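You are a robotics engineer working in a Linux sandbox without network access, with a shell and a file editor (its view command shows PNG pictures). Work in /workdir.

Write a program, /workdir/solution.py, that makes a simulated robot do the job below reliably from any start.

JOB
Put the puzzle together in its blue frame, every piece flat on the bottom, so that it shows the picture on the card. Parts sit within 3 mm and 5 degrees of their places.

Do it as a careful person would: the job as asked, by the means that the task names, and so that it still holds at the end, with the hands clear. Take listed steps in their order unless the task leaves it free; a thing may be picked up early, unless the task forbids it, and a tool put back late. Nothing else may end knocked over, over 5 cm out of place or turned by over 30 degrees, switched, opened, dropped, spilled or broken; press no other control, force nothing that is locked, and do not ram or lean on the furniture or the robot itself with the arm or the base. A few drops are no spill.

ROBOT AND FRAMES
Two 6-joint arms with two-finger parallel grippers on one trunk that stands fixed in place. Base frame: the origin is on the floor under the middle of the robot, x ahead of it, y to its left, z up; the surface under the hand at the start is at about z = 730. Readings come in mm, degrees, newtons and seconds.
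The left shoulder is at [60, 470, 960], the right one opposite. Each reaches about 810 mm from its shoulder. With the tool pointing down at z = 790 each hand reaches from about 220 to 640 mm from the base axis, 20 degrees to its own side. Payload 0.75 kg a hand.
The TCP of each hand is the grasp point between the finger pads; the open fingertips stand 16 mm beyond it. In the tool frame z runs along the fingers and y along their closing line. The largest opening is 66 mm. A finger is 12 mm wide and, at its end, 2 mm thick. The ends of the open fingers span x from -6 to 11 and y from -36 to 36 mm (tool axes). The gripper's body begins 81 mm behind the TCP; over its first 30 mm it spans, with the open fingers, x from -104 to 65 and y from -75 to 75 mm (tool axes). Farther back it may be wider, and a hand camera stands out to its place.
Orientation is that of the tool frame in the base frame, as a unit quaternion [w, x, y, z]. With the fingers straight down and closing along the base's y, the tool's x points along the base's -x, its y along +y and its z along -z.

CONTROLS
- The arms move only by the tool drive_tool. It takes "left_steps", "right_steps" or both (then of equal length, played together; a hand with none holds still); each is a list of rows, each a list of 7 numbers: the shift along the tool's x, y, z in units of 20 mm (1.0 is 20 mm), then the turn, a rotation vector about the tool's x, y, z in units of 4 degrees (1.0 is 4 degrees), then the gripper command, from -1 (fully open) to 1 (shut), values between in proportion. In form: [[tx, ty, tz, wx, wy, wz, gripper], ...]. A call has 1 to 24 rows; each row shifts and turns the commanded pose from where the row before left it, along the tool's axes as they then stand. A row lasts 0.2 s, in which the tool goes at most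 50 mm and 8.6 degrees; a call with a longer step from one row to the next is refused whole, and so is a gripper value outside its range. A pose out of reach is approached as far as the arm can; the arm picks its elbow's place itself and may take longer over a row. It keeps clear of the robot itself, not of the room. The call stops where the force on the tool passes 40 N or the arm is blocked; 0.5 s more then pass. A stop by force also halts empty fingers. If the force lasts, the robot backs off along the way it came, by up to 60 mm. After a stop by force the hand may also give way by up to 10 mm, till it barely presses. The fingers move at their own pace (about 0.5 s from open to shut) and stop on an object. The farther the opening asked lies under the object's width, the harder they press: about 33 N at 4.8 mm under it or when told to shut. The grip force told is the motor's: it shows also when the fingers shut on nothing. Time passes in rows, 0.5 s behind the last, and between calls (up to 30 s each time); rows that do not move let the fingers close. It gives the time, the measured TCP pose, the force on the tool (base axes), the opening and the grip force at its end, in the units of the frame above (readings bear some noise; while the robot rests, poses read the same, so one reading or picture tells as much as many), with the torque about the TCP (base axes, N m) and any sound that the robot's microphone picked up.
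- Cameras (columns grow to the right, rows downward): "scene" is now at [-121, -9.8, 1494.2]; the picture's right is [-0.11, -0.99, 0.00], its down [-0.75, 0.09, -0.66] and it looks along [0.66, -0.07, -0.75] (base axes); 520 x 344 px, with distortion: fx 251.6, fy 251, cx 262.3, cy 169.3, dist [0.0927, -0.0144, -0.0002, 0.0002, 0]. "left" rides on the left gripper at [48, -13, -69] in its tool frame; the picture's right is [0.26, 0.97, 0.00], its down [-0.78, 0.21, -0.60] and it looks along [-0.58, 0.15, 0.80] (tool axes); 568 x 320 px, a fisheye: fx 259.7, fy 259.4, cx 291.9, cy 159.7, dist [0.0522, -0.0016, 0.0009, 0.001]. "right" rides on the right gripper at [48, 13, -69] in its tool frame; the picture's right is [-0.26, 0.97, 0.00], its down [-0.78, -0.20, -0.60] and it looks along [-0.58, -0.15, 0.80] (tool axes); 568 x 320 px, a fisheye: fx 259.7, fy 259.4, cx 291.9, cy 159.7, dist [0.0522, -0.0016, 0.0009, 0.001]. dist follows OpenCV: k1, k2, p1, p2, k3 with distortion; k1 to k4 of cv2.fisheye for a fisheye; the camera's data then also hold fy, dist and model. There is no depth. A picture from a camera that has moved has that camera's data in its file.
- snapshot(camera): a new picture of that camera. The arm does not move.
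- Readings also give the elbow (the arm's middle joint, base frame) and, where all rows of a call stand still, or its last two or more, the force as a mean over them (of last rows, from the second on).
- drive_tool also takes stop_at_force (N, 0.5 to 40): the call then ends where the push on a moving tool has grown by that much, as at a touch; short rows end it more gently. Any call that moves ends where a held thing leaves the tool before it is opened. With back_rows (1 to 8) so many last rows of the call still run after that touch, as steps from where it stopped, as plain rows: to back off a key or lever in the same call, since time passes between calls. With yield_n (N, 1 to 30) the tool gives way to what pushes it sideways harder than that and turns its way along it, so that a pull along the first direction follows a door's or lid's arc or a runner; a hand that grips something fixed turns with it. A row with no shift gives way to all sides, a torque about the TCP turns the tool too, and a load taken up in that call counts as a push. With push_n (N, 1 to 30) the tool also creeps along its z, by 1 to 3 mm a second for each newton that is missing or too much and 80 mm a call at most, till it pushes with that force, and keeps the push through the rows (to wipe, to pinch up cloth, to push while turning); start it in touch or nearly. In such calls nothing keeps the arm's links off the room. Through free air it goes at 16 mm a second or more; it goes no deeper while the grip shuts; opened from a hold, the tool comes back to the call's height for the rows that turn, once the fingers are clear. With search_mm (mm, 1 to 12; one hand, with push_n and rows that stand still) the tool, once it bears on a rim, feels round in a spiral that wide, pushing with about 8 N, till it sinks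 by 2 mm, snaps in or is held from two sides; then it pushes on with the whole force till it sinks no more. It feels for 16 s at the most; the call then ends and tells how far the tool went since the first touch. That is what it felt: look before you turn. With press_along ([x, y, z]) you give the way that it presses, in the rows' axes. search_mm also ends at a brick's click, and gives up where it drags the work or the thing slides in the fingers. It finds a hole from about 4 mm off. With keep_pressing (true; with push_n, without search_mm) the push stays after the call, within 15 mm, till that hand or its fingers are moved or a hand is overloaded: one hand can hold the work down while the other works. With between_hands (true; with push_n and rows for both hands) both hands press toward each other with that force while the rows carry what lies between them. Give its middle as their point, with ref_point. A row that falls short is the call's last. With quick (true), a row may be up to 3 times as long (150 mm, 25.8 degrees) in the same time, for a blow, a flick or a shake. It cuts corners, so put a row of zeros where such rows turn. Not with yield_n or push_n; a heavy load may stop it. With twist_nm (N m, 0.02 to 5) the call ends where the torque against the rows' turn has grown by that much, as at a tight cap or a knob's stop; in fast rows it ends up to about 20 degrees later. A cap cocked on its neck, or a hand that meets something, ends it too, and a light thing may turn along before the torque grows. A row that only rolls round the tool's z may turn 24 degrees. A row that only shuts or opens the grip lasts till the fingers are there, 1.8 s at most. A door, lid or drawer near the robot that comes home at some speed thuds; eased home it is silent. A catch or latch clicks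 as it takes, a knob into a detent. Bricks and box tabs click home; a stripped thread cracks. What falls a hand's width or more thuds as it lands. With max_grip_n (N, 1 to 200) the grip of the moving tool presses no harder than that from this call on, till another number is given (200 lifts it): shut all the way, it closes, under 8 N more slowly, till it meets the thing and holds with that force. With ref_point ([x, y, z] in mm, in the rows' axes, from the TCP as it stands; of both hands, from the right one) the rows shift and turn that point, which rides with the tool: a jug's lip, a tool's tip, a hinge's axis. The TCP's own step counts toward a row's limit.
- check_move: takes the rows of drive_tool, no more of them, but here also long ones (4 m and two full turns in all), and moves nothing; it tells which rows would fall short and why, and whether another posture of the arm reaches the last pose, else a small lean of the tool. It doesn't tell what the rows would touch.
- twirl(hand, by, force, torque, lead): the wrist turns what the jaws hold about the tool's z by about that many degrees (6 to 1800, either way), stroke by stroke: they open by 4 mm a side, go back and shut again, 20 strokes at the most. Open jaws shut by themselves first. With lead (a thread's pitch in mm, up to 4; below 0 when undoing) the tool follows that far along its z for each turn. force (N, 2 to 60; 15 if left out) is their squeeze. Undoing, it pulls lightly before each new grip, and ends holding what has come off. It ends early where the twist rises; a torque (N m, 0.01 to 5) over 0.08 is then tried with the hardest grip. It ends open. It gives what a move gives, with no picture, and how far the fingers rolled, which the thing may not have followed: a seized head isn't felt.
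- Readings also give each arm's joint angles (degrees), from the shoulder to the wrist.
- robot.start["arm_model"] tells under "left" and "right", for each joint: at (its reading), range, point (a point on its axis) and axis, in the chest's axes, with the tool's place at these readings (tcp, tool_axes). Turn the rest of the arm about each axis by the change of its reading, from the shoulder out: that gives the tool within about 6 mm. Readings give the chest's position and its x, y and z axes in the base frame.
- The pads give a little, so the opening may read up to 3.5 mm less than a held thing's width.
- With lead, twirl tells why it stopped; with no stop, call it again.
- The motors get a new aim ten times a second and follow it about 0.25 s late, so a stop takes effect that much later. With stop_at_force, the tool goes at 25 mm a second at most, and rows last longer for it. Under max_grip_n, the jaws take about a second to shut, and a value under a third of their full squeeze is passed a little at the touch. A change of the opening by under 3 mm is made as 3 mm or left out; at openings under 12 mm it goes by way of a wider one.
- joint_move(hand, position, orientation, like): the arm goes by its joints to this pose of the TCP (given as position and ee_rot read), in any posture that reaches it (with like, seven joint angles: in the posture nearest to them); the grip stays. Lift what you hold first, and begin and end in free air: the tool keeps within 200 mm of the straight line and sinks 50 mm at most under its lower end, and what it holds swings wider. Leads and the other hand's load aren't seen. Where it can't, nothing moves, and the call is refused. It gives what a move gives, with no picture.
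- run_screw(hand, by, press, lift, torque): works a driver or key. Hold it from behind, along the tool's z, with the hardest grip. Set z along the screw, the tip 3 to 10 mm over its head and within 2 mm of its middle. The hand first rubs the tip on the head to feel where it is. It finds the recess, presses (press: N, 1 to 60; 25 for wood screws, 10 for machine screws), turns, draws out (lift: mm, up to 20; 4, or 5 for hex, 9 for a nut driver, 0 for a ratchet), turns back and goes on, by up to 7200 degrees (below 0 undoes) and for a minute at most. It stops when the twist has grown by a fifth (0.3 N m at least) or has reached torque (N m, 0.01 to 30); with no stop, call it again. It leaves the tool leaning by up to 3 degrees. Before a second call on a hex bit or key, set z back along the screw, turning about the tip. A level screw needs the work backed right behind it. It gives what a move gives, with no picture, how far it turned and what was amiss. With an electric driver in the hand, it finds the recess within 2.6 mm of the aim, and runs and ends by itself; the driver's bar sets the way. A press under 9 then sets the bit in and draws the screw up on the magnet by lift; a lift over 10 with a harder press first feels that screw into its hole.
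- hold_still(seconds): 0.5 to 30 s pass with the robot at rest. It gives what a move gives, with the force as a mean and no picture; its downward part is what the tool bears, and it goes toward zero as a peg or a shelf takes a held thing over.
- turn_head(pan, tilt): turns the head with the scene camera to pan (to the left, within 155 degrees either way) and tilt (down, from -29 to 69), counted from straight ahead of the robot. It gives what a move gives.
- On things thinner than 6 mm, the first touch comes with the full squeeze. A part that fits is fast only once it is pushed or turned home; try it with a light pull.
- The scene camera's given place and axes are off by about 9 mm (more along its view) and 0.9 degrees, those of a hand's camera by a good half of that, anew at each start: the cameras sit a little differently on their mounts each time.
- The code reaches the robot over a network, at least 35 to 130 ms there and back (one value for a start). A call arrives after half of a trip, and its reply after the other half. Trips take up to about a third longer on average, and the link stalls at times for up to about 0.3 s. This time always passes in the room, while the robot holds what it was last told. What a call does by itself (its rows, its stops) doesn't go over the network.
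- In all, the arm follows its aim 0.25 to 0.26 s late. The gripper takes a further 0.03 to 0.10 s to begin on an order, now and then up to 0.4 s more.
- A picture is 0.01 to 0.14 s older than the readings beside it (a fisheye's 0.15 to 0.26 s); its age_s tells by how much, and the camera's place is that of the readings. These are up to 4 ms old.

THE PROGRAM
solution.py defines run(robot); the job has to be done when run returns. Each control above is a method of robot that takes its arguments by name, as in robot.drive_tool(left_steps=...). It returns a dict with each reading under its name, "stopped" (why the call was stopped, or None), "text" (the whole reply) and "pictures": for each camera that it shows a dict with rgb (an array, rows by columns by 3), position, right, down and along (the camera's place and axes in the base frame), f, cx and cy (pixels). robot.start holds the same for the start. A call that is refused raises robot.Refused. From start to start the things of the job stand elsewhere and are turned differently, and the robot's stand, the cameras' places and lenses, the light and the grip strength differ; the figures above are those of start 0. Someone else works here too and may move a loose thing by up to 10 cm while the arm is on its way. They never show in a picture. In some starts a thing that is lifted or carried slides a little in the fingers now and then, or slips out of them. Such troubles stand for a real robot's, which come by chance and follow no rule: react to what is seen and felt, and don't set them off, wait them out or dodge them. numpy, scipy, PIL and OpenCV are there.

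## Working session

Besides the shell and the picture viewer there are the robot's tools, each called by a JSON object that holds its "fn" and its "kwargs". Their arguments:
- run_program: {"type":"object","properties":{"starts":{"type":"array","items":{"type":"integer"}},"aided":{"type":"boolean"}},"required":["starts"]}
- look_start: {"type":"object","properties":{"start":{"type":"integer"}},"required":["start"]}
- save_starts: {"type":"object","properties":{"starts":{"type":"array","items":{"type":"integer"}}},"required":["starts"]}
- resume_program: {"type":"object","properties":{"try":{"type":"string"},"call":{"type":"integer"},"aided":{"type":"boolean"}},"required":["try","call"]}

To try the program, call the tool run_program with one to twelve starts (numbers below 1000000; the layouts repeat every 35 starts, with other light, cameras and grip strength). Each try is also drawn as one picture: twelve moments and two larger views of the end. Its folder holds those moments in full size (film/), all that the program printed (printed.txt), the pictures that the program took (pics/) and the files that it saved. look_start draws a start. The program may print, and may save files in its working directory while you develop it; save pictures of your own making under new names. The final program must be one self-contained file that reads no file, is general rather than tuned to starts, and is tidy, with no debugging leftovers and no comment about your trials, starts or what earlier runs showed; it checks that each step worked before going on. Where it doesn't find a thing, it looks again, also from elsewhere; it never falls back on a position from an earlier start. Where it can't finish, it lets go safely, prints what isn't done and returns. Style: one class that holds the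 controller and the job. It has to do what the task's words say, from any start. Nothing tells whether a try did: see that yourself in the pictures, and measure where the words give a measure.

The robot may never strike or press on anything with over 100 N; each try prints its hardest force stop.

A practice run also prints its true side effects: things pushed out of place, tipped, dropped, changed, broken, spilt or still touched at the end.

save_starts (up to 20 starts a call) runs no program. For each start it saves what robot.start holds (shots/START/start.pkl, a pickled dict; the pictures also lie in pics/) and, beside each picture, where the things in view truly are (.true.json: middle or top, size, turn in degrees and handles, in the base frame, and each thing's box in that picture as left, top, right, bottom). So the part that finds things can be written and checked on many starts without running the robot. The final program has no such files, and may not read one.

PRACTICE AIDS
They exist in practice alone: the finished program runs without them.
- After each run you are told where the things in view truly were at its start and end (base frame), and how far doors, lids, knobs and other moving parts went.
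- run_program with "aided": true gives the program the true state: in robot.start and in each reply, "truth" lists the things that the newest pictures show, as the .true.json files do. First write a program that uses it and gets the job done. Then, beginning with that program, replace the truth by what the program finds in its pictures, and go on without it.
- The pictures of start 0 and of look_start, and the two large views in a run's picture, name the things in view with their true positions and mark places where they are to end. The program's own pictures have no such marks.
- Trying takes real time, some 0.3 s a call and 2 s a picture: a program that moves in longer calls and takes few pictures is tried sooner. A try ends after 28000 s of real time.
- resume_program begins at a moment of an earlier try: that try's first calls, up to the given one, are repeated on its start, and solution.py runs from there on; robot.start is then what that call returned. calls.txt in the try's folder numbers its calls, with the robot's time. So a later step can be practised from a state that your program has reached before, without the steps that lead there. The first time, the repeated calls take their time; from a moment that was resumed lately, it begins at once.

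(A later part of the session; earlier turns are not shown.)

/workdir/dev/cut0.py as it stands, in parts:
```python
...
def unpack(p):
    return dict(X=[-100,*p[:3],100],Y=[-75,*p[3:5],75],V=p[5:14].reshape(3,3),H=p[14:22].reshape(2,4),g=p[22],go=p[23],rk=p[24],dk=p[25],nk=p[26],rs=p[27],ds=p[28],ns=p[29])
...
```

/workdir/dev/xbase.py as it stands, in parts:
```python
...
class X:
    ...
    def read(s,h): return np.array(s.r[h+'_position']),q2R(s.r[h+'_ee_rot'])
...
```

View /workdir/dev/out/m.png

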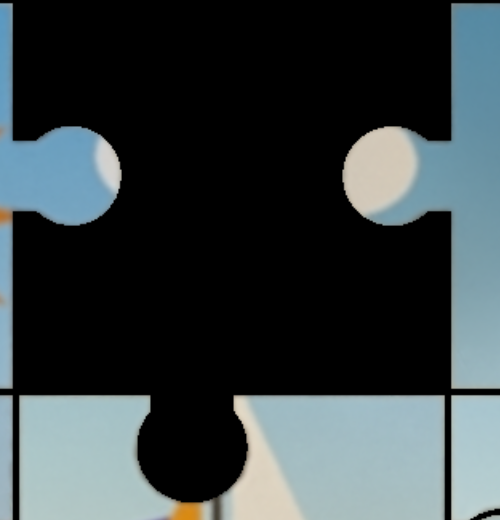

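```bash
cd /workdir; ls; ls dev; cat dev/xbase.py; cat dev/vis0.py; cat dev/fr0.py; cat dev/cut0.py
```

```text
dev
pics
runs
shots
solution.py
start0
a1.py
a2.py
a3.py
a4.py
a5.py
b1.py
b2.py
b3.py
cut0.py
fr0.py
id.pkl
k1.py
lay.py
mk2.py
mont.py
out
plot.py
r1.py
sheet.py
tex.pkl
views.pkl
views2.pkl
vis0.py
x1.py
x2.py
x3.py
xbase.py
import numpy as np, pickle, time
from scipy.spatial.transform import Rotation as Rot
np.set_printoptions(precision=2,suppress=True,linewidth=200)
DOWN=np.diag([-1.,1,-1])
def q2R(q): return Rot.from_quat([q[1],q[2],q[3],q[0]]).as_matrix()
def Rz(a):
    c,s=np.cos(np.radians(a)),np.sin(np.radians(a)); return np.array([[c,-s,0],[s,c,0],[0,0,1.]])
def Ry(a):
    c,s=np.cos(np.radians(a)),np.sin(np.radians(a)); return np.array([[c,0,s],[0,1.,0],[-s,0,c]])
def Rx(a):
    c,s=np.cos(np.radians(a)),np.sin(np.radians(a)); return np.array([[1.,0,0],[0,c,-s],[0,s,c]])
L1,L2,L3,KINK=305.9,300.,199.7,11.3
def SH(h): return np.array([60,470 if h=='left' else -470,960.])
def fk(h,q):
    a=np.radians(q[1]+KINK); A=Rz(q[0]); B=A@Ry(q[1]+q[2]-90)
    R=B@Rx(q[3])@Ry(q[4])@Rx(q[5])@Ry(90)
    return SH(h)+A@[L1*np.sin(a),0,L1*np.cos(a)]+L2*B[:,0]+L3*R[:,2],R
def ik(h,p,R,check=True):
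    w=p-L3*R[:,2]-SH(h); r=np.hypot(w[0],w[1]); d=np.hypot(r,w[2])
    c=(L1**2+d*d-L2**2)/(2*L1*d)
    if abs(c)>=1: return None
    a=np.arctan2(r,w[2])-np.arccos(c)
    b=np.degrees(np.arctan2(L1*np.cos(a)-w[2],r-L1*np.sin(a)))
    q0=np.degrees(np.arctan2(w[1],w[0])); q1=np.degrees(a)-KINK
    M=(Rz(q0)@Ry(b)).T@R@Ry(-90)
    q=np.array([q0,q1,b+90-q1,np.degrees(np.arctan2(M[1,0],-M[2,0])),np.degrees(np.arccos(np.clip(M[0,0],-1,1))),np.degrees(np.arctan2(M[0,1],M[0,2]))])
    if check and (q[1]>66 or q[2]<15 or q[2]>165 or q[4]>120 or q[4]<12 or abs(q[5])>170 or abs(q[3])>120): return None
    return q
def joints(h,r):
    j=r[h+'_joint angles']; s=-1 if h=='left' else 1
    return np.array([s*j[0],j[1],j[3],s*j[4],j[5],s*j[6]])
class X:
    def __init__(s,robot):
        s.robot=robot; r=s.r=robot.start; s.log=[]; s.g={'left':-1,'right':-1}; s.moves=[]
        s.cmd={h:s.read(h) for h in ('left','right')}
    def read(s,h): return np.array(s.r[h+'_position']),q2R(s.r[h+'_ee_rot'])
    def rows(s,h,p,R,g,step=40):
        p0,R0=s.cmd[h]
        q0,q1=ik(h,p0,R0,False),ik(h,p,R,False)
        n=int(max(1,np.ceil(np.linalg.norm(p-p0)/step)))
        while True:
            out=[];pc,Rc=p0,R0
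            for i in range(1,n+1):
                pn,Rn=fk(h,q0+(q1-q0)*i/n); pn[2]=p0[2]+(p[2]-p0[2])*i/n
                if np.linalg.norm((p-p0)[:2])<60: pn=p0+(p-p0)*i/n
                out.append([*(Rc.T@(pn-pc)/20),*(np.degrees(Rot.from_matrix(Rc.T@Rn).as_rotvec())/4),g]); pc,Rc=pn,Rn
            o=np.array(out)
            if np.linalg.norm(o[:,:3],axis=1).max()*20<=step+1e-6 and np.linalg.norm(o[:,3:6],axis=1).max()<2.1: return o.tolist()
            n+=1
    def move(s,h,p,R,g=None,step=40,still=0,quiet=False,**kw):
        p=np.array(p,float)
        if ik(h,p,R) is None: print('unreachable',h,p); return None
        if g is not None: s.g[h]=g
        rw=s.rows(h,p,R,s.g[h],step)+[[0,0,0,0,0,0,s.g[h]]]*still
        for i in range(0,len(rw),24): r=s.robot.drive_tool(**{h+'_steps':rw[i:i+24]},**kw)
        s.cmd[h]=(p,R); s.r=r
        e=r[h+'_position']-p; a=np.degrees(Rot.from_matrix(q2R(r[h+'_ee_rot'])@R.T).as_rotvec())
        s.moves.append(dict(hand=h,cmd=(p,R),read={k:v for k,v in r.items() if k not in('text','pictures','truth')}))
        if not quiet or r['stopped']: print(h,'cmd',p,'err',e,'ang',a.round(1),r[h+'_ft_force'],r['stopped'],r[h+'_gripper_width'])
        if r['stopped'] or np.linalg.norm(e)>25 or np.linalg.norm(a)>5:
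            print('RESYNC',r['text'][:200]); s.cmd[h]=s.read(h)
        return r
    def snap(s,h,tag=None):
        r=s.robot.snapshot(camera=h)
        s.log.append(dict(tag=tag,hand=h,pic=r['pictures'][h],read={k:v for k,v in s.r.items() if k not in('text','pictures','truth')},cmd=s.cmd.get(h),truth=r.get('truth')))
        return r['pictures'][h]
    def save(s): pickle.dump(dict(log=s.log,start=s.robot.start,moves=s.moves),open('log.pkl','wb'))
import numpy as np, cv2, pickle
from scipy.spatial.transform import Rotation as Rot
exec(open('/workdir/dev/xbase.py').read())
def mk(R,p):
    T=np.eye(4);T[:3,:3]=R;T[:3,3]=p;return T
def inv(T): return mk(T[:3,:3].T,-T[:3,:3].T@T[:3,3])
def app(T,P): return P@T[:3,:3].T+T[:3,3]
def campose(pic): return mk(np.array([pic['right'],pic['down'],pic['along']]).T,pic['position'])
def proj(pic,P):
    r=np.hypot(P[...,0],P[...,1])+1e-9;k=pic['dist']
    if pic['model']=='fisheye':
        t=np.arctan2(r,P[...,2]);t2=t*t;s=t*(1+t2*(k[0]+t2*(k[1]+t2*(k[2]+t2*k[3]))))/r
    else:
        t2=(r/P[...,2])**2;s=(1+t2*(k[0]+t2*k[1]))/P[...,2]
    return np.stack([pic['cx']+pic['f']*s*P[...,0],pic['cy']+pic['fy']*s*P[...,1]],-1)
def unproj(pic,uv):
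    x=(uv[...,0]-pic['cx'])/pic['f'];y=(uv[...,1]-pic['cy'])/pic['fy'];d=np.hypot(x,y)+1e-12;k=pic['dist'];t=d.copy()
    for _ in range(8): t2=t*t;t=d/(1+t2*(k[0]+t2*(k[1]+t2*(k[2]+t2*k[3]))))
    return np.stack([np.sin(t)*x/d,np.sin(t)*y/d,np.cos(t)],-1)
def rect(pic,Tco,x0,x1,y0,y1,res,z=0,interp=cv2.INTER_CUBIC):
    X,Y=np.meshgrid(np.arange(x0,x1,res)+res/2,np.arange(y1,y0,-res)-res/2)
    uv=proj(pic,app(Tco,np.stack([X,Y,X*0+z],-1))).astype(np.float32)
    return cv2.remap(pic['rgb'],uv[...,0],uv[...,1],interp)
SIZES=[(60,47),(53,61),(74,47),(50,61),(46,79),(80,52),(47,79),(64,52),(60,48),(53,62),(74,48),(50,62)]
exec(open('/workdir/dev/vis0.py').read())
from scipy.ndimage import gaussian_filter1d
from scipy.optimize import least_squares
def se3(v): return mk(Rot.from_rotvec(v[3:]).as_matrix(),v[:3])
def frame_pts(ox,oy,ix,iy,step=2.5):
    P=[];N=[];K=[]
    for kind,(a,b,sg) in enumerate([(ox,oy,1),(ix,iy,-1)]):
        for ax,(u,w) in enumerate([(a,b),(b,a)]):
            for s in (1,-1):
                n=int(2*([75,100][ax]+(16 if kind==0 else -2))/step)
                for t in np.linspace(-1,1,n)*([75,100][ax]+(16 if kind==0 else -2)):
                    p=[0,0,0];p[ax]=s*u;p[1-ax]=t;nn=[0,0,0];nn[ax]=s*sg;P.append(p);N.append(nn);K.append(kind)
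    return np.array(P,float),np.array(N,float),np.array(K)
def search(pic,img,T,P,N,rng,fn):
    uv=proj(pic,app(T,P)); tg=proj(pic,app(T,P+0.1*np.cross([0,0,1],N)))-uv; tg/=np.linalg.norm(tg,axis=1)[:,None]
    n=np.stack([tg[:,1],-tg[:,0]],1); n*=np.sign(((proj(pic,app(T,P+0.1*N))-uv)*n).sum(1))[:,None]
    s=np.arange(-rng-3,rng+3.01,0.5)
    prof=0
    for o in (-1,0,1):
        g=(uv[:,None]+s[None,:,None]*n[:,None]+o*tg[:,None]).astype(np.float32)
        prof=prof+cv2.remap(img,g[...,0],g[...,1],cv2.INTER_LINEAR,borderValue=(np.nan,)*3)/3
    d=gaussian_filter1d(prof,1.4,axis=1,order=1)*2
    sc=np.nan_to_num(fn(prof,d))
    sc[:,:6]=np.minimum(sc[:,:6],sc[:,6:7]);sc[:,-6:]=np.minimum(sc[:,-6:],sc[:,-7:-6])
    k=6+np.argmax(sc[:,6:-6],1);i=np.arange(len(P))
    a,b,c=sc[i,k-1],sc[i,k],sc[i,k+1]
    off=s[k]+0.5*np.clip(0.5*(a-c)/np.minimum(a-2*b+c,-1e-6),-.5,.5)
    return uv+off[:,None]*n,n,b,prof[i,k-5],prof[i,k+5]
def blue_fn(prof,d):
    return -(d[...,2]-d[...,0])
def fit_frame(pic,T,dims=(118,93,101,76),rngs=(25,12,5,2,2)):
    img=pic['rgb'].astype(np.float32)
    P,N,K=frame_pts(*dims)
    for rng in rngs:
        cam=inv(T)[:3,3]; wall=((cam-P)*N).sum(1)>0
        q,n,st,ci,co=search(pic,img,T,P,N,rng,blue_fn)
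        ok=(st>4)&(ci[:,2]>ci[:,0]*1.2)&(ci[:,2]>50)&(co[:,0]>co[:,2]*1.1)&(co[:,0]>60)&~wall
        if rng<6: ok|=(st>4)&(ci[:,2]>ci[:,0]*1.2)&(ci[:,2]>50)&wall&(co[:,0]>co[:,2]*1.1)
        f=lambda v:((proj(pic,app(T@se3(v),P[ok]))-q[ok])*n[ok]).sum(1)
        v=least_squares(f,np.zeros(6),loss='cauchy',f_scale=max(0.3,rng/5),x_scale=[1,1,1,.01,.01,.01]).x
        r=f(v);T=T@se3(v)
    return T,dict(P=P[ok],N=N[ok],K=K[ok],q=q[ok],n=n[ok],r=r,wall=wall[ok])
exec(open('/workdir/dev/fr0.py').read())
import warnings; warnings.filterwarnings('ignore')
# parameters
def init():
    X=[-100,-53,1,49,100];Y=[-75,-27,26,75]
    V=[[-75+17.5,-75+30,-75+24],[-27+32.5,-27+31,-27+23.5],[26+28,26+27.5,26+29]]  # V[row][i]: y of knob on cut i+1
    H=[[-100+26,-53+35,1+29,49+23.5],[-100+18.5,-53+21.5,1+29,49+19]]
    V=[[-56,-46,-51],[4.5,4.5,-3],[53,53,55.5]];H=[[-74,-21,30,72],[-81.5,-31,30,69.5]]
    return np.r_[X[1:4],Y[1:3],np.ravel(V),np.ravel(H),0.4,0.4,6.2,7.0,4.45,7.0,7.0,5.25]
def unpack(p):
    return dict(X=[-100,*p[:3],100],Y=[-75,*p[3:5],75],V=p[5:14].reshape(3,3),H=p[14:22].reshape(2,4),g=p[22],go=p[23],rk=p[24],dk=p[25],nk=p[26],rs=p[27],ds=p[28],ns=p[29])
def feats(m,i):
    r,c=divmod(i,4);X,Y=m['X'],m['Y'];out=[];h=(r+c)%2==0
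    if c>0: out.append((np.array([X[c],m['V'][r][c-1]]),np.array([-1.,0]),h))
    if c<3: out.append((np.array([X[c+1],m['V'][r][c]]),np.array([1.,0]),h))
    if r>0: out.append((np.array([m['H'][r-1][c],Y[r]]),np.array([0,-1.]),not h))
    if r<2: out.append((np.array([m['H'][r][c],Y[r+1]]),np.array([0,1.]),not h))
    b=[X[c]+(m['g'] if c>0 else m['go']),X[c+1]-(m['g'] if c<3 else m['go']),Y[r]+(m['g'] if r>0 else m['go']),Y[r+1]-(m['g'] if r<2 else m['go'])]
    return b,out
def sdf(m,i,P):
    b,fs=feats(m,i)
    d=np.max([b[0]-P[...,0],P[...,0]-b[1],b[2]-P[...,1],P[...,1]-b[3]],0)
    for c,n,knob in fs:
        if not knob: n=-n
        u=(P[...,:2]-c)@n;v=np.abs((P[...,:2]-c)@[n[1],-n[0]])
        r,dd,w=(m['rk'],m['dk'],m['nk']) if knob else (m['rs'],m['ds'],m['ns'])
        k=np.minimum(np.hypot(u-dd,v)-r,np.max([v-w,u-dd,-8-u],0))
        d=np.minimum(d,k) if knob else np.maximum(d,-k)
    return d
def bbox(m,i):
    b,fs=feats(m,i);b=list(b)
    for c,n,k in fs:
        if k:
            t=c+n*(m['dk']+m['rk']);b=[min(b[0],t[0]),max(b[1],t[0]),min(b[2],t[1]),max(b[3],t[1])]
    return b
def outline(m,i,step=0.8):
    b=bbox(m,i);res=0.1
    X,Y=np.meshgrid(np.arange(b[0]-2,b[1]+2,res),np.arange(b[2]-2,b[3]+2,res))
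    c=max(cv2.findContours((sdf(m,i,np.stack([X,Y],-1))<0).astype(np.uint8),cv2.RETR_EXTERNAL,cv2.CHAIN_APPROX_NONE)[0],key=len)[::int(step/res),0]
    P=np.stack([X[c[:,1],c[:,0]],Y[c[:,1],c[:,0]],0*c[:,0]],1)
    g=lambda e:np.stack([sdf(m,i,P+[e,0,0])-sdf(m,i,P-[e,0,0]),sdf(m,i,P+[0,e,0])-sdf(m,i,P-[0,e,0]),P[:,2]],1)/(2*e)
    N=g(0.02);ok=np.linalg.norm(g(0.9)-N,axis=1)<0.06
    P=P-sdf(m,i,P)[:,None]*N
    return P[ok],N[ok]
def back(pic,T,q):
    Ti=inv(T);d=unproj(pic,q)@Ti[:3,:3].T
    return Ti[:3,3]-d*(Ti[2,3]/d[:,2])[:,None]
def mag_fn(prof,d): return np.linalg.norm(d,axis=2)+1.0*np.abs(d[...,2]-d[...,0])
```

```bash
cd /workdir/dev; cat b1.py; cat b2.py; cat b3.py; cat mont.py; cat plot.py; ls ../runs; cat ../shots/0/pics/*scene*.true.json | head -c 3000
```

```text
exec(open('cut0.py').read())
m=unpack(init())
OL=[outline(m,i) for i in range(12)]
views=[]
for run in ['006_start16','007_start1','007_start28']:
    for e in pickle.load(open(f'../runs/{run}/log.pkl','rb'))['log']:
        if e['tag'][0]!='piece': continue
        t=e['tag'][2];i=SIZES.index(tuple(map(int,t['size'][:2])));b=bbox(m,i);ctr=np.array([(b[0]+b[1])/2,(b[2]+b[3])/2,0])
        pic=e['pic'];T=inv(campose(pic))@mk(Rz(t['yaw']),np.array(t['centre'])+[0,0,8])
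        P,N=OL[i];Pc=P-ctr
        im=rect(pic,T,-65,65,-65,65,0.5).astype(np.float32)
        f=cv2.GaussianBlur((im[...,2]-im[...,0])/(im.sum(2)+60),(0,0),1.5);g=cv2.GaussianBlur((im[...,1]*2-im[...,0]-im[...,2])/(im.sum(2)+60),(0,0),1.5)
        G=[(np.gradient(a,axis=1),-np.gradient(a,axis=0)) for a in (f,g)]
        O=[np.minimum(sum(np.abs(gx*np.cos(a)+gy*np.sin(a))*w for (gx,gy),w in zip(G,(1,.6))),0.025) for a in np.arange(8)*np.pi/8]
        best=(0,)
        for sc in np.arange(0.9,1.16,0.025):
            for a in np.arange(-6,6.1,1.5):
                Q=(Pc[::3]@Rz(a).T)*sc;o=np.round(np.arctan2(*(N[::3]@Rz(a).T)[:,1::-1].T)/np.pi*8).astype(int)%8
                u=np.round(130+Q[:,0]*2).astype(int);v=np.round(130-Q[:,1]*2).astype(int)
                S=sum(O[k][y-30:y+31,x-30:x+31] for k,x,y in zip(o,u,v))
                k=np.unravel_index(S.argmax(),S.shape)
                if S[k]>best[0]: best=(S[k],sc,a,(k[1]-30)/2,-(k[0]-30)/2)
        T=T@mk(Rz(best[2]),[best[3],best[4],0]);T[:3,3]/=best[1];T=T@mk(np.eye(3),-ctr)
        img=pic['rgb'].astype(np.float32)
        for rng in (4,3,2,1.5):
            q,n,st,ci,co=search(pic,img,T,P,N,rng,mag_fn);ok=(st>8)&(np.nan_to_num(ci).max(1)>70)
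            fn=lambda v:((proj(pic,app(T@mk(np.eye(3),ctr)@se3(v),Pc[ok]))-q[ok])*n[ok]).sum(1)
            v=least_squares(fn,np.zeros(6),loss='cauchy',f_scale=max(.4,rng/4),x_scale=[1,1,1,.01,.01,.01]).x
            r=fn(v);T=T@mk(np.eye(3),ctr)@se3(v)@mk(np.eye(3),-ctr)
        views.append(dict(i=i,pic=pic,T=T,q=np.mean(abs(r)<0.7)*ok.mean(),run=run,hand=e['hand'],ctr=ctr))
pickle.dump(views,open('views.pkl','wb'))
for i in range(12): print(i,np.array([v['q'] for v in views if v['i']==i]))
exec(open('cut0.py').read())
from scipy.sparse import lil_matrix
views=pickle.load(open('views.pkl','rb'))
p=init()
SH0=None
for it,rng in enumerate((2,1.5,1.5)):
    m=unpack(p);OL=[outline(m,i) for i in range(12)]
    for v in views:
        P,N=OL[v['i']];img=v['pic']['rgb'].astype(np.float32)
        q,n,st,ci,co=search(v['pic'],img,v['T'],P,N,rng,mag_fn)
        ci=np.nan_to_num(ci);co=np.nan_to_num(co)
        cb=lambda c:(c[:,2]-c[:,0])/(c.sum(1)+30);cg=lambda c:(2*c[:,1]-c[:,2]-c[:,0])/(c.sum(1)+30)
        ok=(st>8)&(ci.max(1)>70)&(co.max(1)>0)&(np.hypot(cb(ci)-cb(co),cg(ci)-cg(co))>0.08)
        v['qq']=q[ok];v['ray']=unproj(v['pic'],q[ok]);v['P']=P[ok];v['N']=N[ok]
        v['lum']=(ci.mean(1)-co.mean(1))[ok]
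    def res(v,m,T):
        Ti=inv(T);d=v['ray']@Ti[:3,:3].T;X=Ti[:3,3]-d*(Ti[2,3]/d[:,2])[:,None]
        return sdf(m,v['i'],X)*120/np.linalg.norm(T[:3,3]+T[:3,:3]@v['ctr'])
    stp=lambda v,d:v['T']@mk(np.eye(3),v['ctr'])@se3(d)@mk(np.eye(3),-v['ctr'])
    for gn in range(4):
        m=unpack(p);ms=[unpack(p+0.01*np.eye(len(p))[k]) for k in range(len(p))]
        H=np.zeros((len(p),)*2);g=np.zeros(len(p));keep=[]
        for v in views:
            r=res(v,m,v['T']);w=1/(1+(r/max(0.15,rng/8))**2)
            e=np.array([.01,.01,.01,1e-4,1e-4,1e-4])
            A=np.stack([(res(v,m,stp(v,np.eye(6)[k]*e[k]))-r)/e[k] for k in range(6)],1)
            B=np.stack([(res(v,mm,v['T'])-r)/0.01 for mm in ms],1)
            AA=np.linalg.inv(A.T@(A*w[:,None]));AB=A.T@(B*w[:,None]);Ar=A.T@(r*w)
            if v['q']>0.4: H+=B.T@(B*w[:,None])-AB.T@AA@AB;g+=B.T@(r*w)-AB.T@AA@Ar
            keep.append((AA,AB,Ar));v['r']=r
        H[23,23]+=1e6;g[23]+=1e6*(p[23]-p[22]);H[23,22]-=1e6;H[22,23]-=1e6;H[22,22]+=1e6;g[22]-=1e6*(p[23]-p[22])
        c=np.zeros(len(p));c[25]=1;c[28]=-1;H+=1e7*np.outer(c,c);g+=1e7*c*(c@p)
        H[29,29]+=1e3;g[29]+=1e3*(p[29]-5.25)
        dp=-np.linalg.solve(H+np.eye(len(p))*0.1,g);p=p+dp
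        for v,(AA,AB,Ar) in zip(views,keep): v['T']=stp(v,-AA@(Ar+AB@dp))
    print(it,np.median(np.abs(np.concatenate([v['r'] for v in views]))).round(3),p[:5],p[22:])
print(p)
m=unpack(p)
for i in range(12): b=bbox(m,i);print(i,round(b[1]-b[0],2),round(b[3]-b[2],2),SIZES[i],np.percentile([np.median(abs(v['r'])) for v in views if v['i']==i],[10,50,90]))
r=np.concatenate([v['r'] for v in views]);lum=np.concatenate([v['lum'] for v in views])
print([ (a,np.median(r[(lum>a)&(lum<a+40)]).round(3)) for a in range(-160,160,40)])
pickle.dump((p,views),open('views2.pkl','wb'))
ims=[]
for i in (9,1):
    im=np.full((420,420,3),255,np.uint8);c=np.mean([v['ctr'] for v in views if v['i']==i],0)
    for v in views:
        if v['i']==i:
            for X in back(v['pic'],v['T'],v['qq'])-c: 
                if abs(X[:2]).max()<41: im[int(210-X[1]*5),int(210+X[0]*5)]=0
    for X in outline(m,i)[0]-c: im[int(210-X[1]*5),int(210+X[0]*5)]=(0,0,255)
    ims.append(im)
cv2.imwrite('out/m.png',np.hstack(ims))
exec(open('cut0.py').read())
p,views=pickle.load(open('views2.pkl','rb'));m=unpack(p)
res=0.2
X,Y=np.meshgrid(np.arange(-100,100,res)+res/2,np.arange(75,-75,-res)-res/2);G=np.stack([X,Y,0*X],-1)
full=np.zeros(X.shape+(3,),np.float32);lab=np.full(X.shape,-1);stacks={}
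for i in range(12):
    d=sdf(m,i,G);mask=d<0;inner=d<-1;S=[]
    for v in views:
        if v['i']!=i or np.median(abs(v['r']))>0.085: continue
        im=rect(v['pic'],v['T'],-100,100,-75,75,res,interp=cv2.INTER_LANCZOS4).astype(np.float32)[mask]
        bg=v['pic']['rgb'].reshape(-1,3).astype(np.float32);l=bg.sum(1);bg=bg[(l>np.percentile(l,70))&(bg.max(1)<250)]
        wb=np.median(bg/bg.mean(1)[:,None],0)/np.array([1.07,1.02,0.91])
        S.append(im/wb)
    S=np.array(S);med=np.percentile(S,65,axis=0)
    for it in range(3):
        out=[];W=[]
        for s in S:
            a=np.zeros_like(full);b=np.zeros_like(full);a[mask]=s;b[mask]=med;a[~inner]=0;b[~inner]=0
            k=lambda x,sg:cv2.resize(cv2.GaussianBlur(cv2.resize(x,None,fx=.2,fy=.2,interpolation=cv2.INTER_AREA),(0,0),sg),(1000,750))
            g=(k(b,4)+1e-3)/(k(a,4)+1e-3);out.append(s*g[mask])
        med=np.median(out,0)
    full[mask]=med;lab[mask]=i
pickle.dump((full,lab),open('tex.pkl','wb'))
cv2.imwrite('out/m.png',cv2.resize(np.clip(full[:,:,::-1],0,255),None,fx=1.6,fy=1.6))
import sys,cv2,numpy as np,glob,os
def mont(files,out,cols=2,scale=1.5):
    ims=[]
    for f in files:
        im=cv2.imread(f); im=cv2.resize(im,(int(568*scale),int(320*scale)),interpolation=cv2.INTER_CUBIC)
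        cv2.putText(im,os.path.basename(f)[:-4],(5,20),0,0.6,(0,0,255),2); ims.append(im)
    while len(ims)%cols: ims.append(ims[0]*0)
    cv2.imwrite(out,np.vstack([np.hstack(ims[i:i+cols]) for i in range(0,len(ims),cols)]))
if __name__=='__main__':
    d=sys.argv[1]; cols=int(sys.argv[2]); sc=float(sys.argv[3])
    fs=[glob.glob(f'{d}/pics/{int(n):03d}_*.png')[0] for n in sys.argv[4:]]
    mont(fs,'/workdir/dev/out/m.png',cols,sc)
import numpy as np,cv2
def plot(series,title='',W=420,H=300):
    im=np.full((H,W,3),255,np.uint8)
    X=np.concatenate([s[0] for s in series]);Y=np.concatenate([s[1] for s in series])
    x0,x1,y0,y1=X.min(),X.max(),Y.min(),Y.max()
    cols=[(200,0,0),(0,0,220),(0,150,0),(160,0,160),(0,140,200),(90,90,90)]
    for (x,y),c in zip(series,cols):
        p=np.stack([45+(np.array(x)-x0)/(x1-x0+1e-9)*(W-55),H-20-(np.array(y)-y0)/(y1-y0+1e-9)*(H-45)],1).astype(int)
        cv2.polylines(im,[p],False,c,1,cv2.LINE_AA)
        for q in p: cv2.circle(im,tuple(map(int,q)),2,c,-1)
    for t,p in [(title,(50,14)),(f'{y1:.2f}',(0,28)),(f'{y0:.2f}',(0,H-20)),(f'{x0:.2f}',(40,H-4)),(f'{x1:.2f}',(W-45,H-4))]: cv2.putText(im,t,p,0,0.42,(0,0,0),1,cv2.LINE_AA)
    return im
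def grid(ims,cols,out='/workdir/dev/out/m.png'):
    ims=list(ims)
    while len(ims)%cols: ims.append(ims[0]*0)
    cv2.imwrite(out,np.vstack([np.hstack(ims[i:i+cols]) for i in range(0,len(ims),cols)]))
002_start1
004_start0
005_start16
006_start16
007_start1
007_start28
008_start0
009_start0
010_start35
011_start35
{"time_s": 0.0, "things": [{"name": "puzzle piece", "centre": [315.0, 137.0, 747.0], "size": [60.0, 47.0, 16.0], "yaw": -67.0, "tilt": 0, "foot_top_z": [739.0, 755.0], "box": [195, 210, 216, 229]}, {"name": "puzzle piece", "centre": [325.0, -30.0, 747.0], "size": [46.0, 79.0, 16.0], "yaw": 104.0, "tilt": 0, "foot_top_z": [739.0, 755.0], "box": [247, 201, 265, 221]}, {"name": "puzzle piece", "centre": [458.0, -497.0, 747.0], "size": [60.0, 48.0, 16.0], "yaw": -57.0, "tilt": 0, "foot_top_z": [739.0, 755.0], "box": [364, 164, 384, 181]}, {"name": "puzzle piece", "centre": [556.0, -19.0, 747.0], "size": [53.0, 61.0, 16.0], "yaw": 111.0, "tilt": 0, "foot_top_z": [739.0, 755.0], "box": [239, 154, 256, 169]}, {"name": "puzzle piece", "centre": [569.0, -600.0, 746.0], "size": [80.0, 52.0, 16.0], "yaw": -85.0, "tilt": 13, "foot_top_z": [729.0, 763.0], "box": [379, 143, 399, 156]}, {"name": "puzzle piece", "centre": [327.0, -506.0, 747.0], "size": [53.0, 62.0, 16.0], "yaw": -90.0, "tilt": 0, "foot_top_z": [739.0, 755.0], "box": [380, 191, 403, 209]}, {"name": "puzzle piece", "centre": [629.0, 133.0, 743.0], "size": [74.0, 47.0, 16.0], "yaw": -177.0, "tilt": 9, "foot_top_z": [728.0, 758.0], "box": [206, 146, 217, 159]}, {"name": "puzzle piece", "centre": [414.0, -635.0, 738.0], "size": [47.0, 79.0, 16.0], "yaw": -105.0, "tilt": 0, "foot_top_z": [730.0, 746.0], "box": [406, 170, 426, 189]}, {"name": "puzzle piece", "centre": [499.0, 127.0, 747.0], "size": [74.0, 48.0, 16.0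], "yaw": 86.0, "tilt": 0, "foot_top_z": [739.0, 755.0], "box": [201, 169, 221, 182]}, {"name": "puzzle piece", "centre": [416.0, 51.0, 747.0], "size": [50.0, 61.0, 16.0], "yaw": -14.0, "tilt": 0, "foot_top_z": [739.0, 755.0], "box": [223, 184, 241, 199]}, {"name": "puzzle piece", "centre": [605.0, -378.0, 746.0], "size": [64.0, 52.0, 16.0], "yaw": -10.0, "tilt": 14, "foot_top_z": [730.0, 762.0], "box": [326, 142, 340, 153]}, {"name": "puzzle piece", "centre": [340.0, -427.0, 747.0], "size": [50.0, 62.0, 16.0], "yaw": -103.0, "tilt": 0, "foot_top_z": [739.0, 755.0], "box": [359, 189, 377, 207]}, {"name": "puzzle frame", "centre": [430.0, -225.0, 745.0], "size": [236.0, 186.0, 13.0], "yaw": -90.0, "tilt": 0, "foot_top_z": [739.0, 752.0], "box": [271, 161, 345, 207]}, {"name": "cream project board", "centre": [430.0, -225.0, 737.0], "size": [740.0, 340.0, 15.0], "yaw": -90.0, "tilt": 0, "foot_top_z": [730.0, 745.0], "box": [203, 146, 429, 238]}]}
```

View /workdir/start0/pics/000_scene.png

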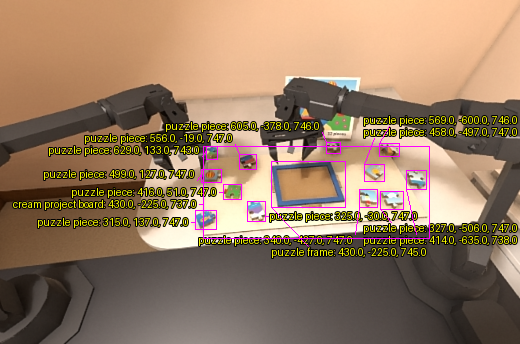

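```bash
cd /workdir/dev; python -c "
exec(open('cut0.py').read())
p,views=pickle.load(open('views2.pkl','rb'));m=unpack(p)
print(p)
for v in views:
    if v['i']==9:
        bg=v['pic']['rgb'].reshape(-1,3).astype(np.float32);l=bg.sum(1);bg=bg[(l>np.percentile(l,70))&(bg.max(1)<250)]
        print(v['run'],v['hand'],np.median(abs(v['r'])),len(bg), np.median(bg/bg.mean(1)[:,None],0))
"
```

```text
[-52.99   0.98  49.   -27.    26.   -56.   -46.01 -51.01   4.47   4.49  -2.98  53.04  52.98  55.51 -74.01 -21.04  30.02  72.03 -81.49 -30.99  29.96  69.56   0.39   0.39   6.21   6.92   4.44   6.9
   6.92   5.24]
006_start16 right 0.04023882970772184 0 [nan nan nan]
006_start16 right 0.04861250865113443 39742 [1.01 1.03 0.97]
006_start16 right 0.03826413560567466 54173 [1.   1.03 0.97]
006_start16 right 0.03636561305392102 30568 [1.03 1.04 0.93]
006_start16 right 0.04489706612678023 23749 [1.03 1.04 0.93]
007_start1 right 0.06374418182412642 54528 [1.08 1.03 0.89]
007_start1 right 0.03730794718747809 54230 [1.07 1.03 0.9 ]
007_start1 right 0.05161170881659588 54392 [1.07 1.03 0.89]
007_start28 right 0.05563899958260004 52734 [1.07 1.03 0.9 ]
007_start28 right 0.05389702865846649 54016 [1.04 1.02 0.94]
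007_start28 right 0.046610653424294594 54223 [1.05 1.02 0.94]
007_start28 right 0.05183721702934339 54452 [1.06 1.03 0.91]
007_start28 right 0.04258420723065509 54253 [1.06 1.03 0.91]
```

```bash
cd /workdir/dev; sed -i 's/        wb=np.median/        if len(bg)<100: continue\n        wb=np.median/' b3.py; rm -f out/m.png; time python b3.py
```

```text
[ WARN:0@23.437] global loadsave.cpp:1063 imwrite_ Unsupported depth image for selected encoder is fallbacked to CV_8U.

real	0m23.624s
user	0m25.280s
sys	0m1.066s
```

View /workdir/dev/out/m.png

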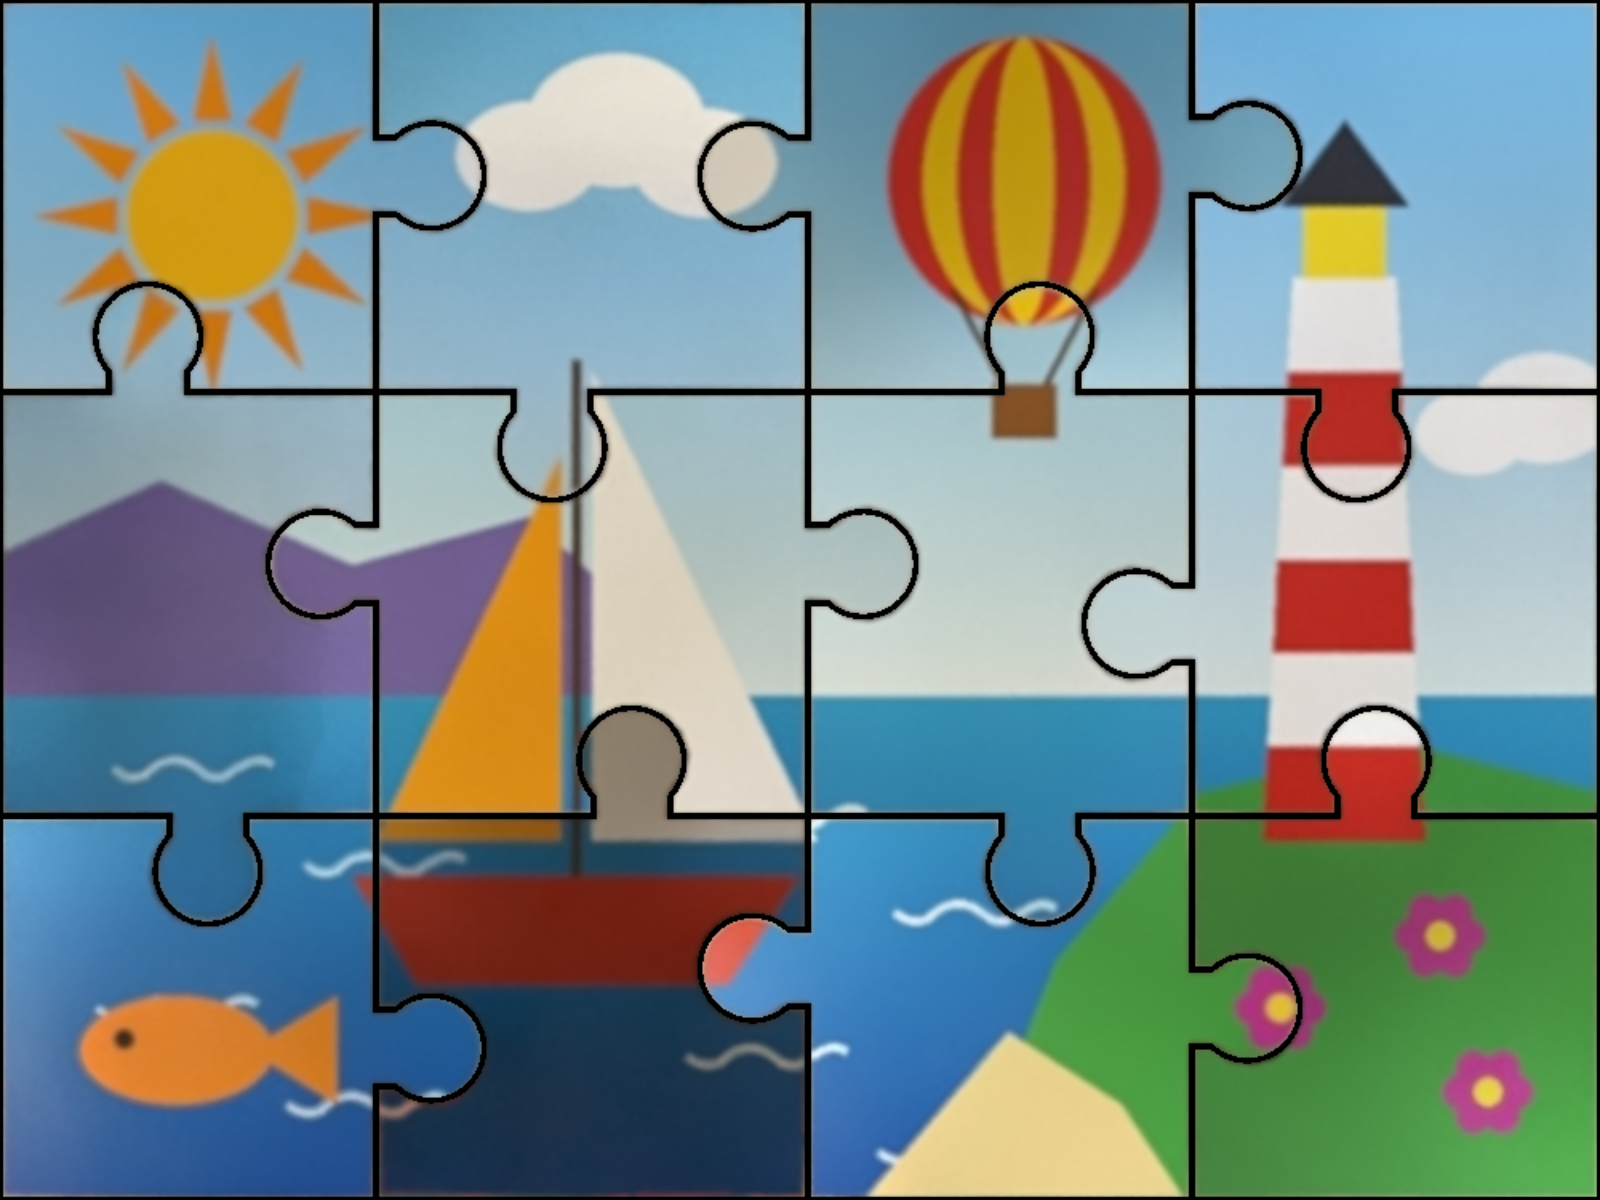

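```bash
cd /workdir/dev; rm -f out/m.png; python -c "
exec(open('cut0.py').read())
ims=[]
for s,h in [(0,'left'),(0,'right'),(5,'left'),(9,'right')]:
    st=pickle.load(open(f'../shots/{s}/start.pkl','rb'))
    ims.append(cv2.resize(st['pictures'][h]['rgb'][:,:,::-1],None,fx=1.4,fy=1.4,interpolation=cv2.INTER_CUBIC))
cv2.imwrite('out/m.png',np.vstack([np.hstack(ims[:2]),np.hstack(ims[2:])]))
print({k:(v if k not in('pictures','text','arm_model') else 0) for k,v in st.items()})
print({k:v for k,v in st['pictures']['right'].items() if k!='rgb'})
"
```

```text
{'stopped': None, 'text': 0, 'time_s': 0.0, 'left_position': [327.7, 131.0, 1034.8], 'left_ee_rot': [-0.005, 0.002, 1.0, 0.007], 'left_ft_force': [0.0, -0.4, 0.5], 'left_torque': [0.02, -0.01, 0.0], 'left_gripper_width': 66.0, 'left_finger_force': 0.1, 'left_joint angles': [51.7, 15.0, 0.0, 74.9, 0.0, 91.1, 51.4], 'left_elbow': [143.9, 363.9, 1233.8], 'right_position': [337.1, -100.3, 972.5], 'right_ee_rot': [-0.004, -0.002, 1.0, -0.007], 'right_ft_force': [0.4, -0.1, 0.5], 'right_torque': [0.0, 0.03, 0.01], 'right_gripper_width': 66.0, 'right_finger_force': 0.1, 'right_joint angles': [53.2, 22.2, 0.0, 76.0, 0.0, 82.7, 52.9], 'right_elbow': [160.9, -335.0, 1215.0], 'chest position': [-0.2, 0.0, 960.0], 'chest axes': [[1.0, -0.0004, 0.0], [0.0004, 1.0, 0.0], [0.0, 0.0, 1.0]], 'head pan, tilt': [-23.0, 60.8], 'pictures': 0, 'arm_model': 0}
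{'position': array([ 289.1,  -87.2, 1041.8]), 'right': array([ 0.26,  0.97, -0.02]), 'down': array([ 0.78, -0.2 ,  0.59]), 'along': array([ 0.57, -0.16, -0.81]), 'f': 259.7, 'cx': 291.9, 'cy': 159.7, 'fy': 259.4, 'dist': array([ 0.05, -0.  ,  0.  ,  0.  ]), 'model': 'fisheye', 'age_s': 0.195}
```

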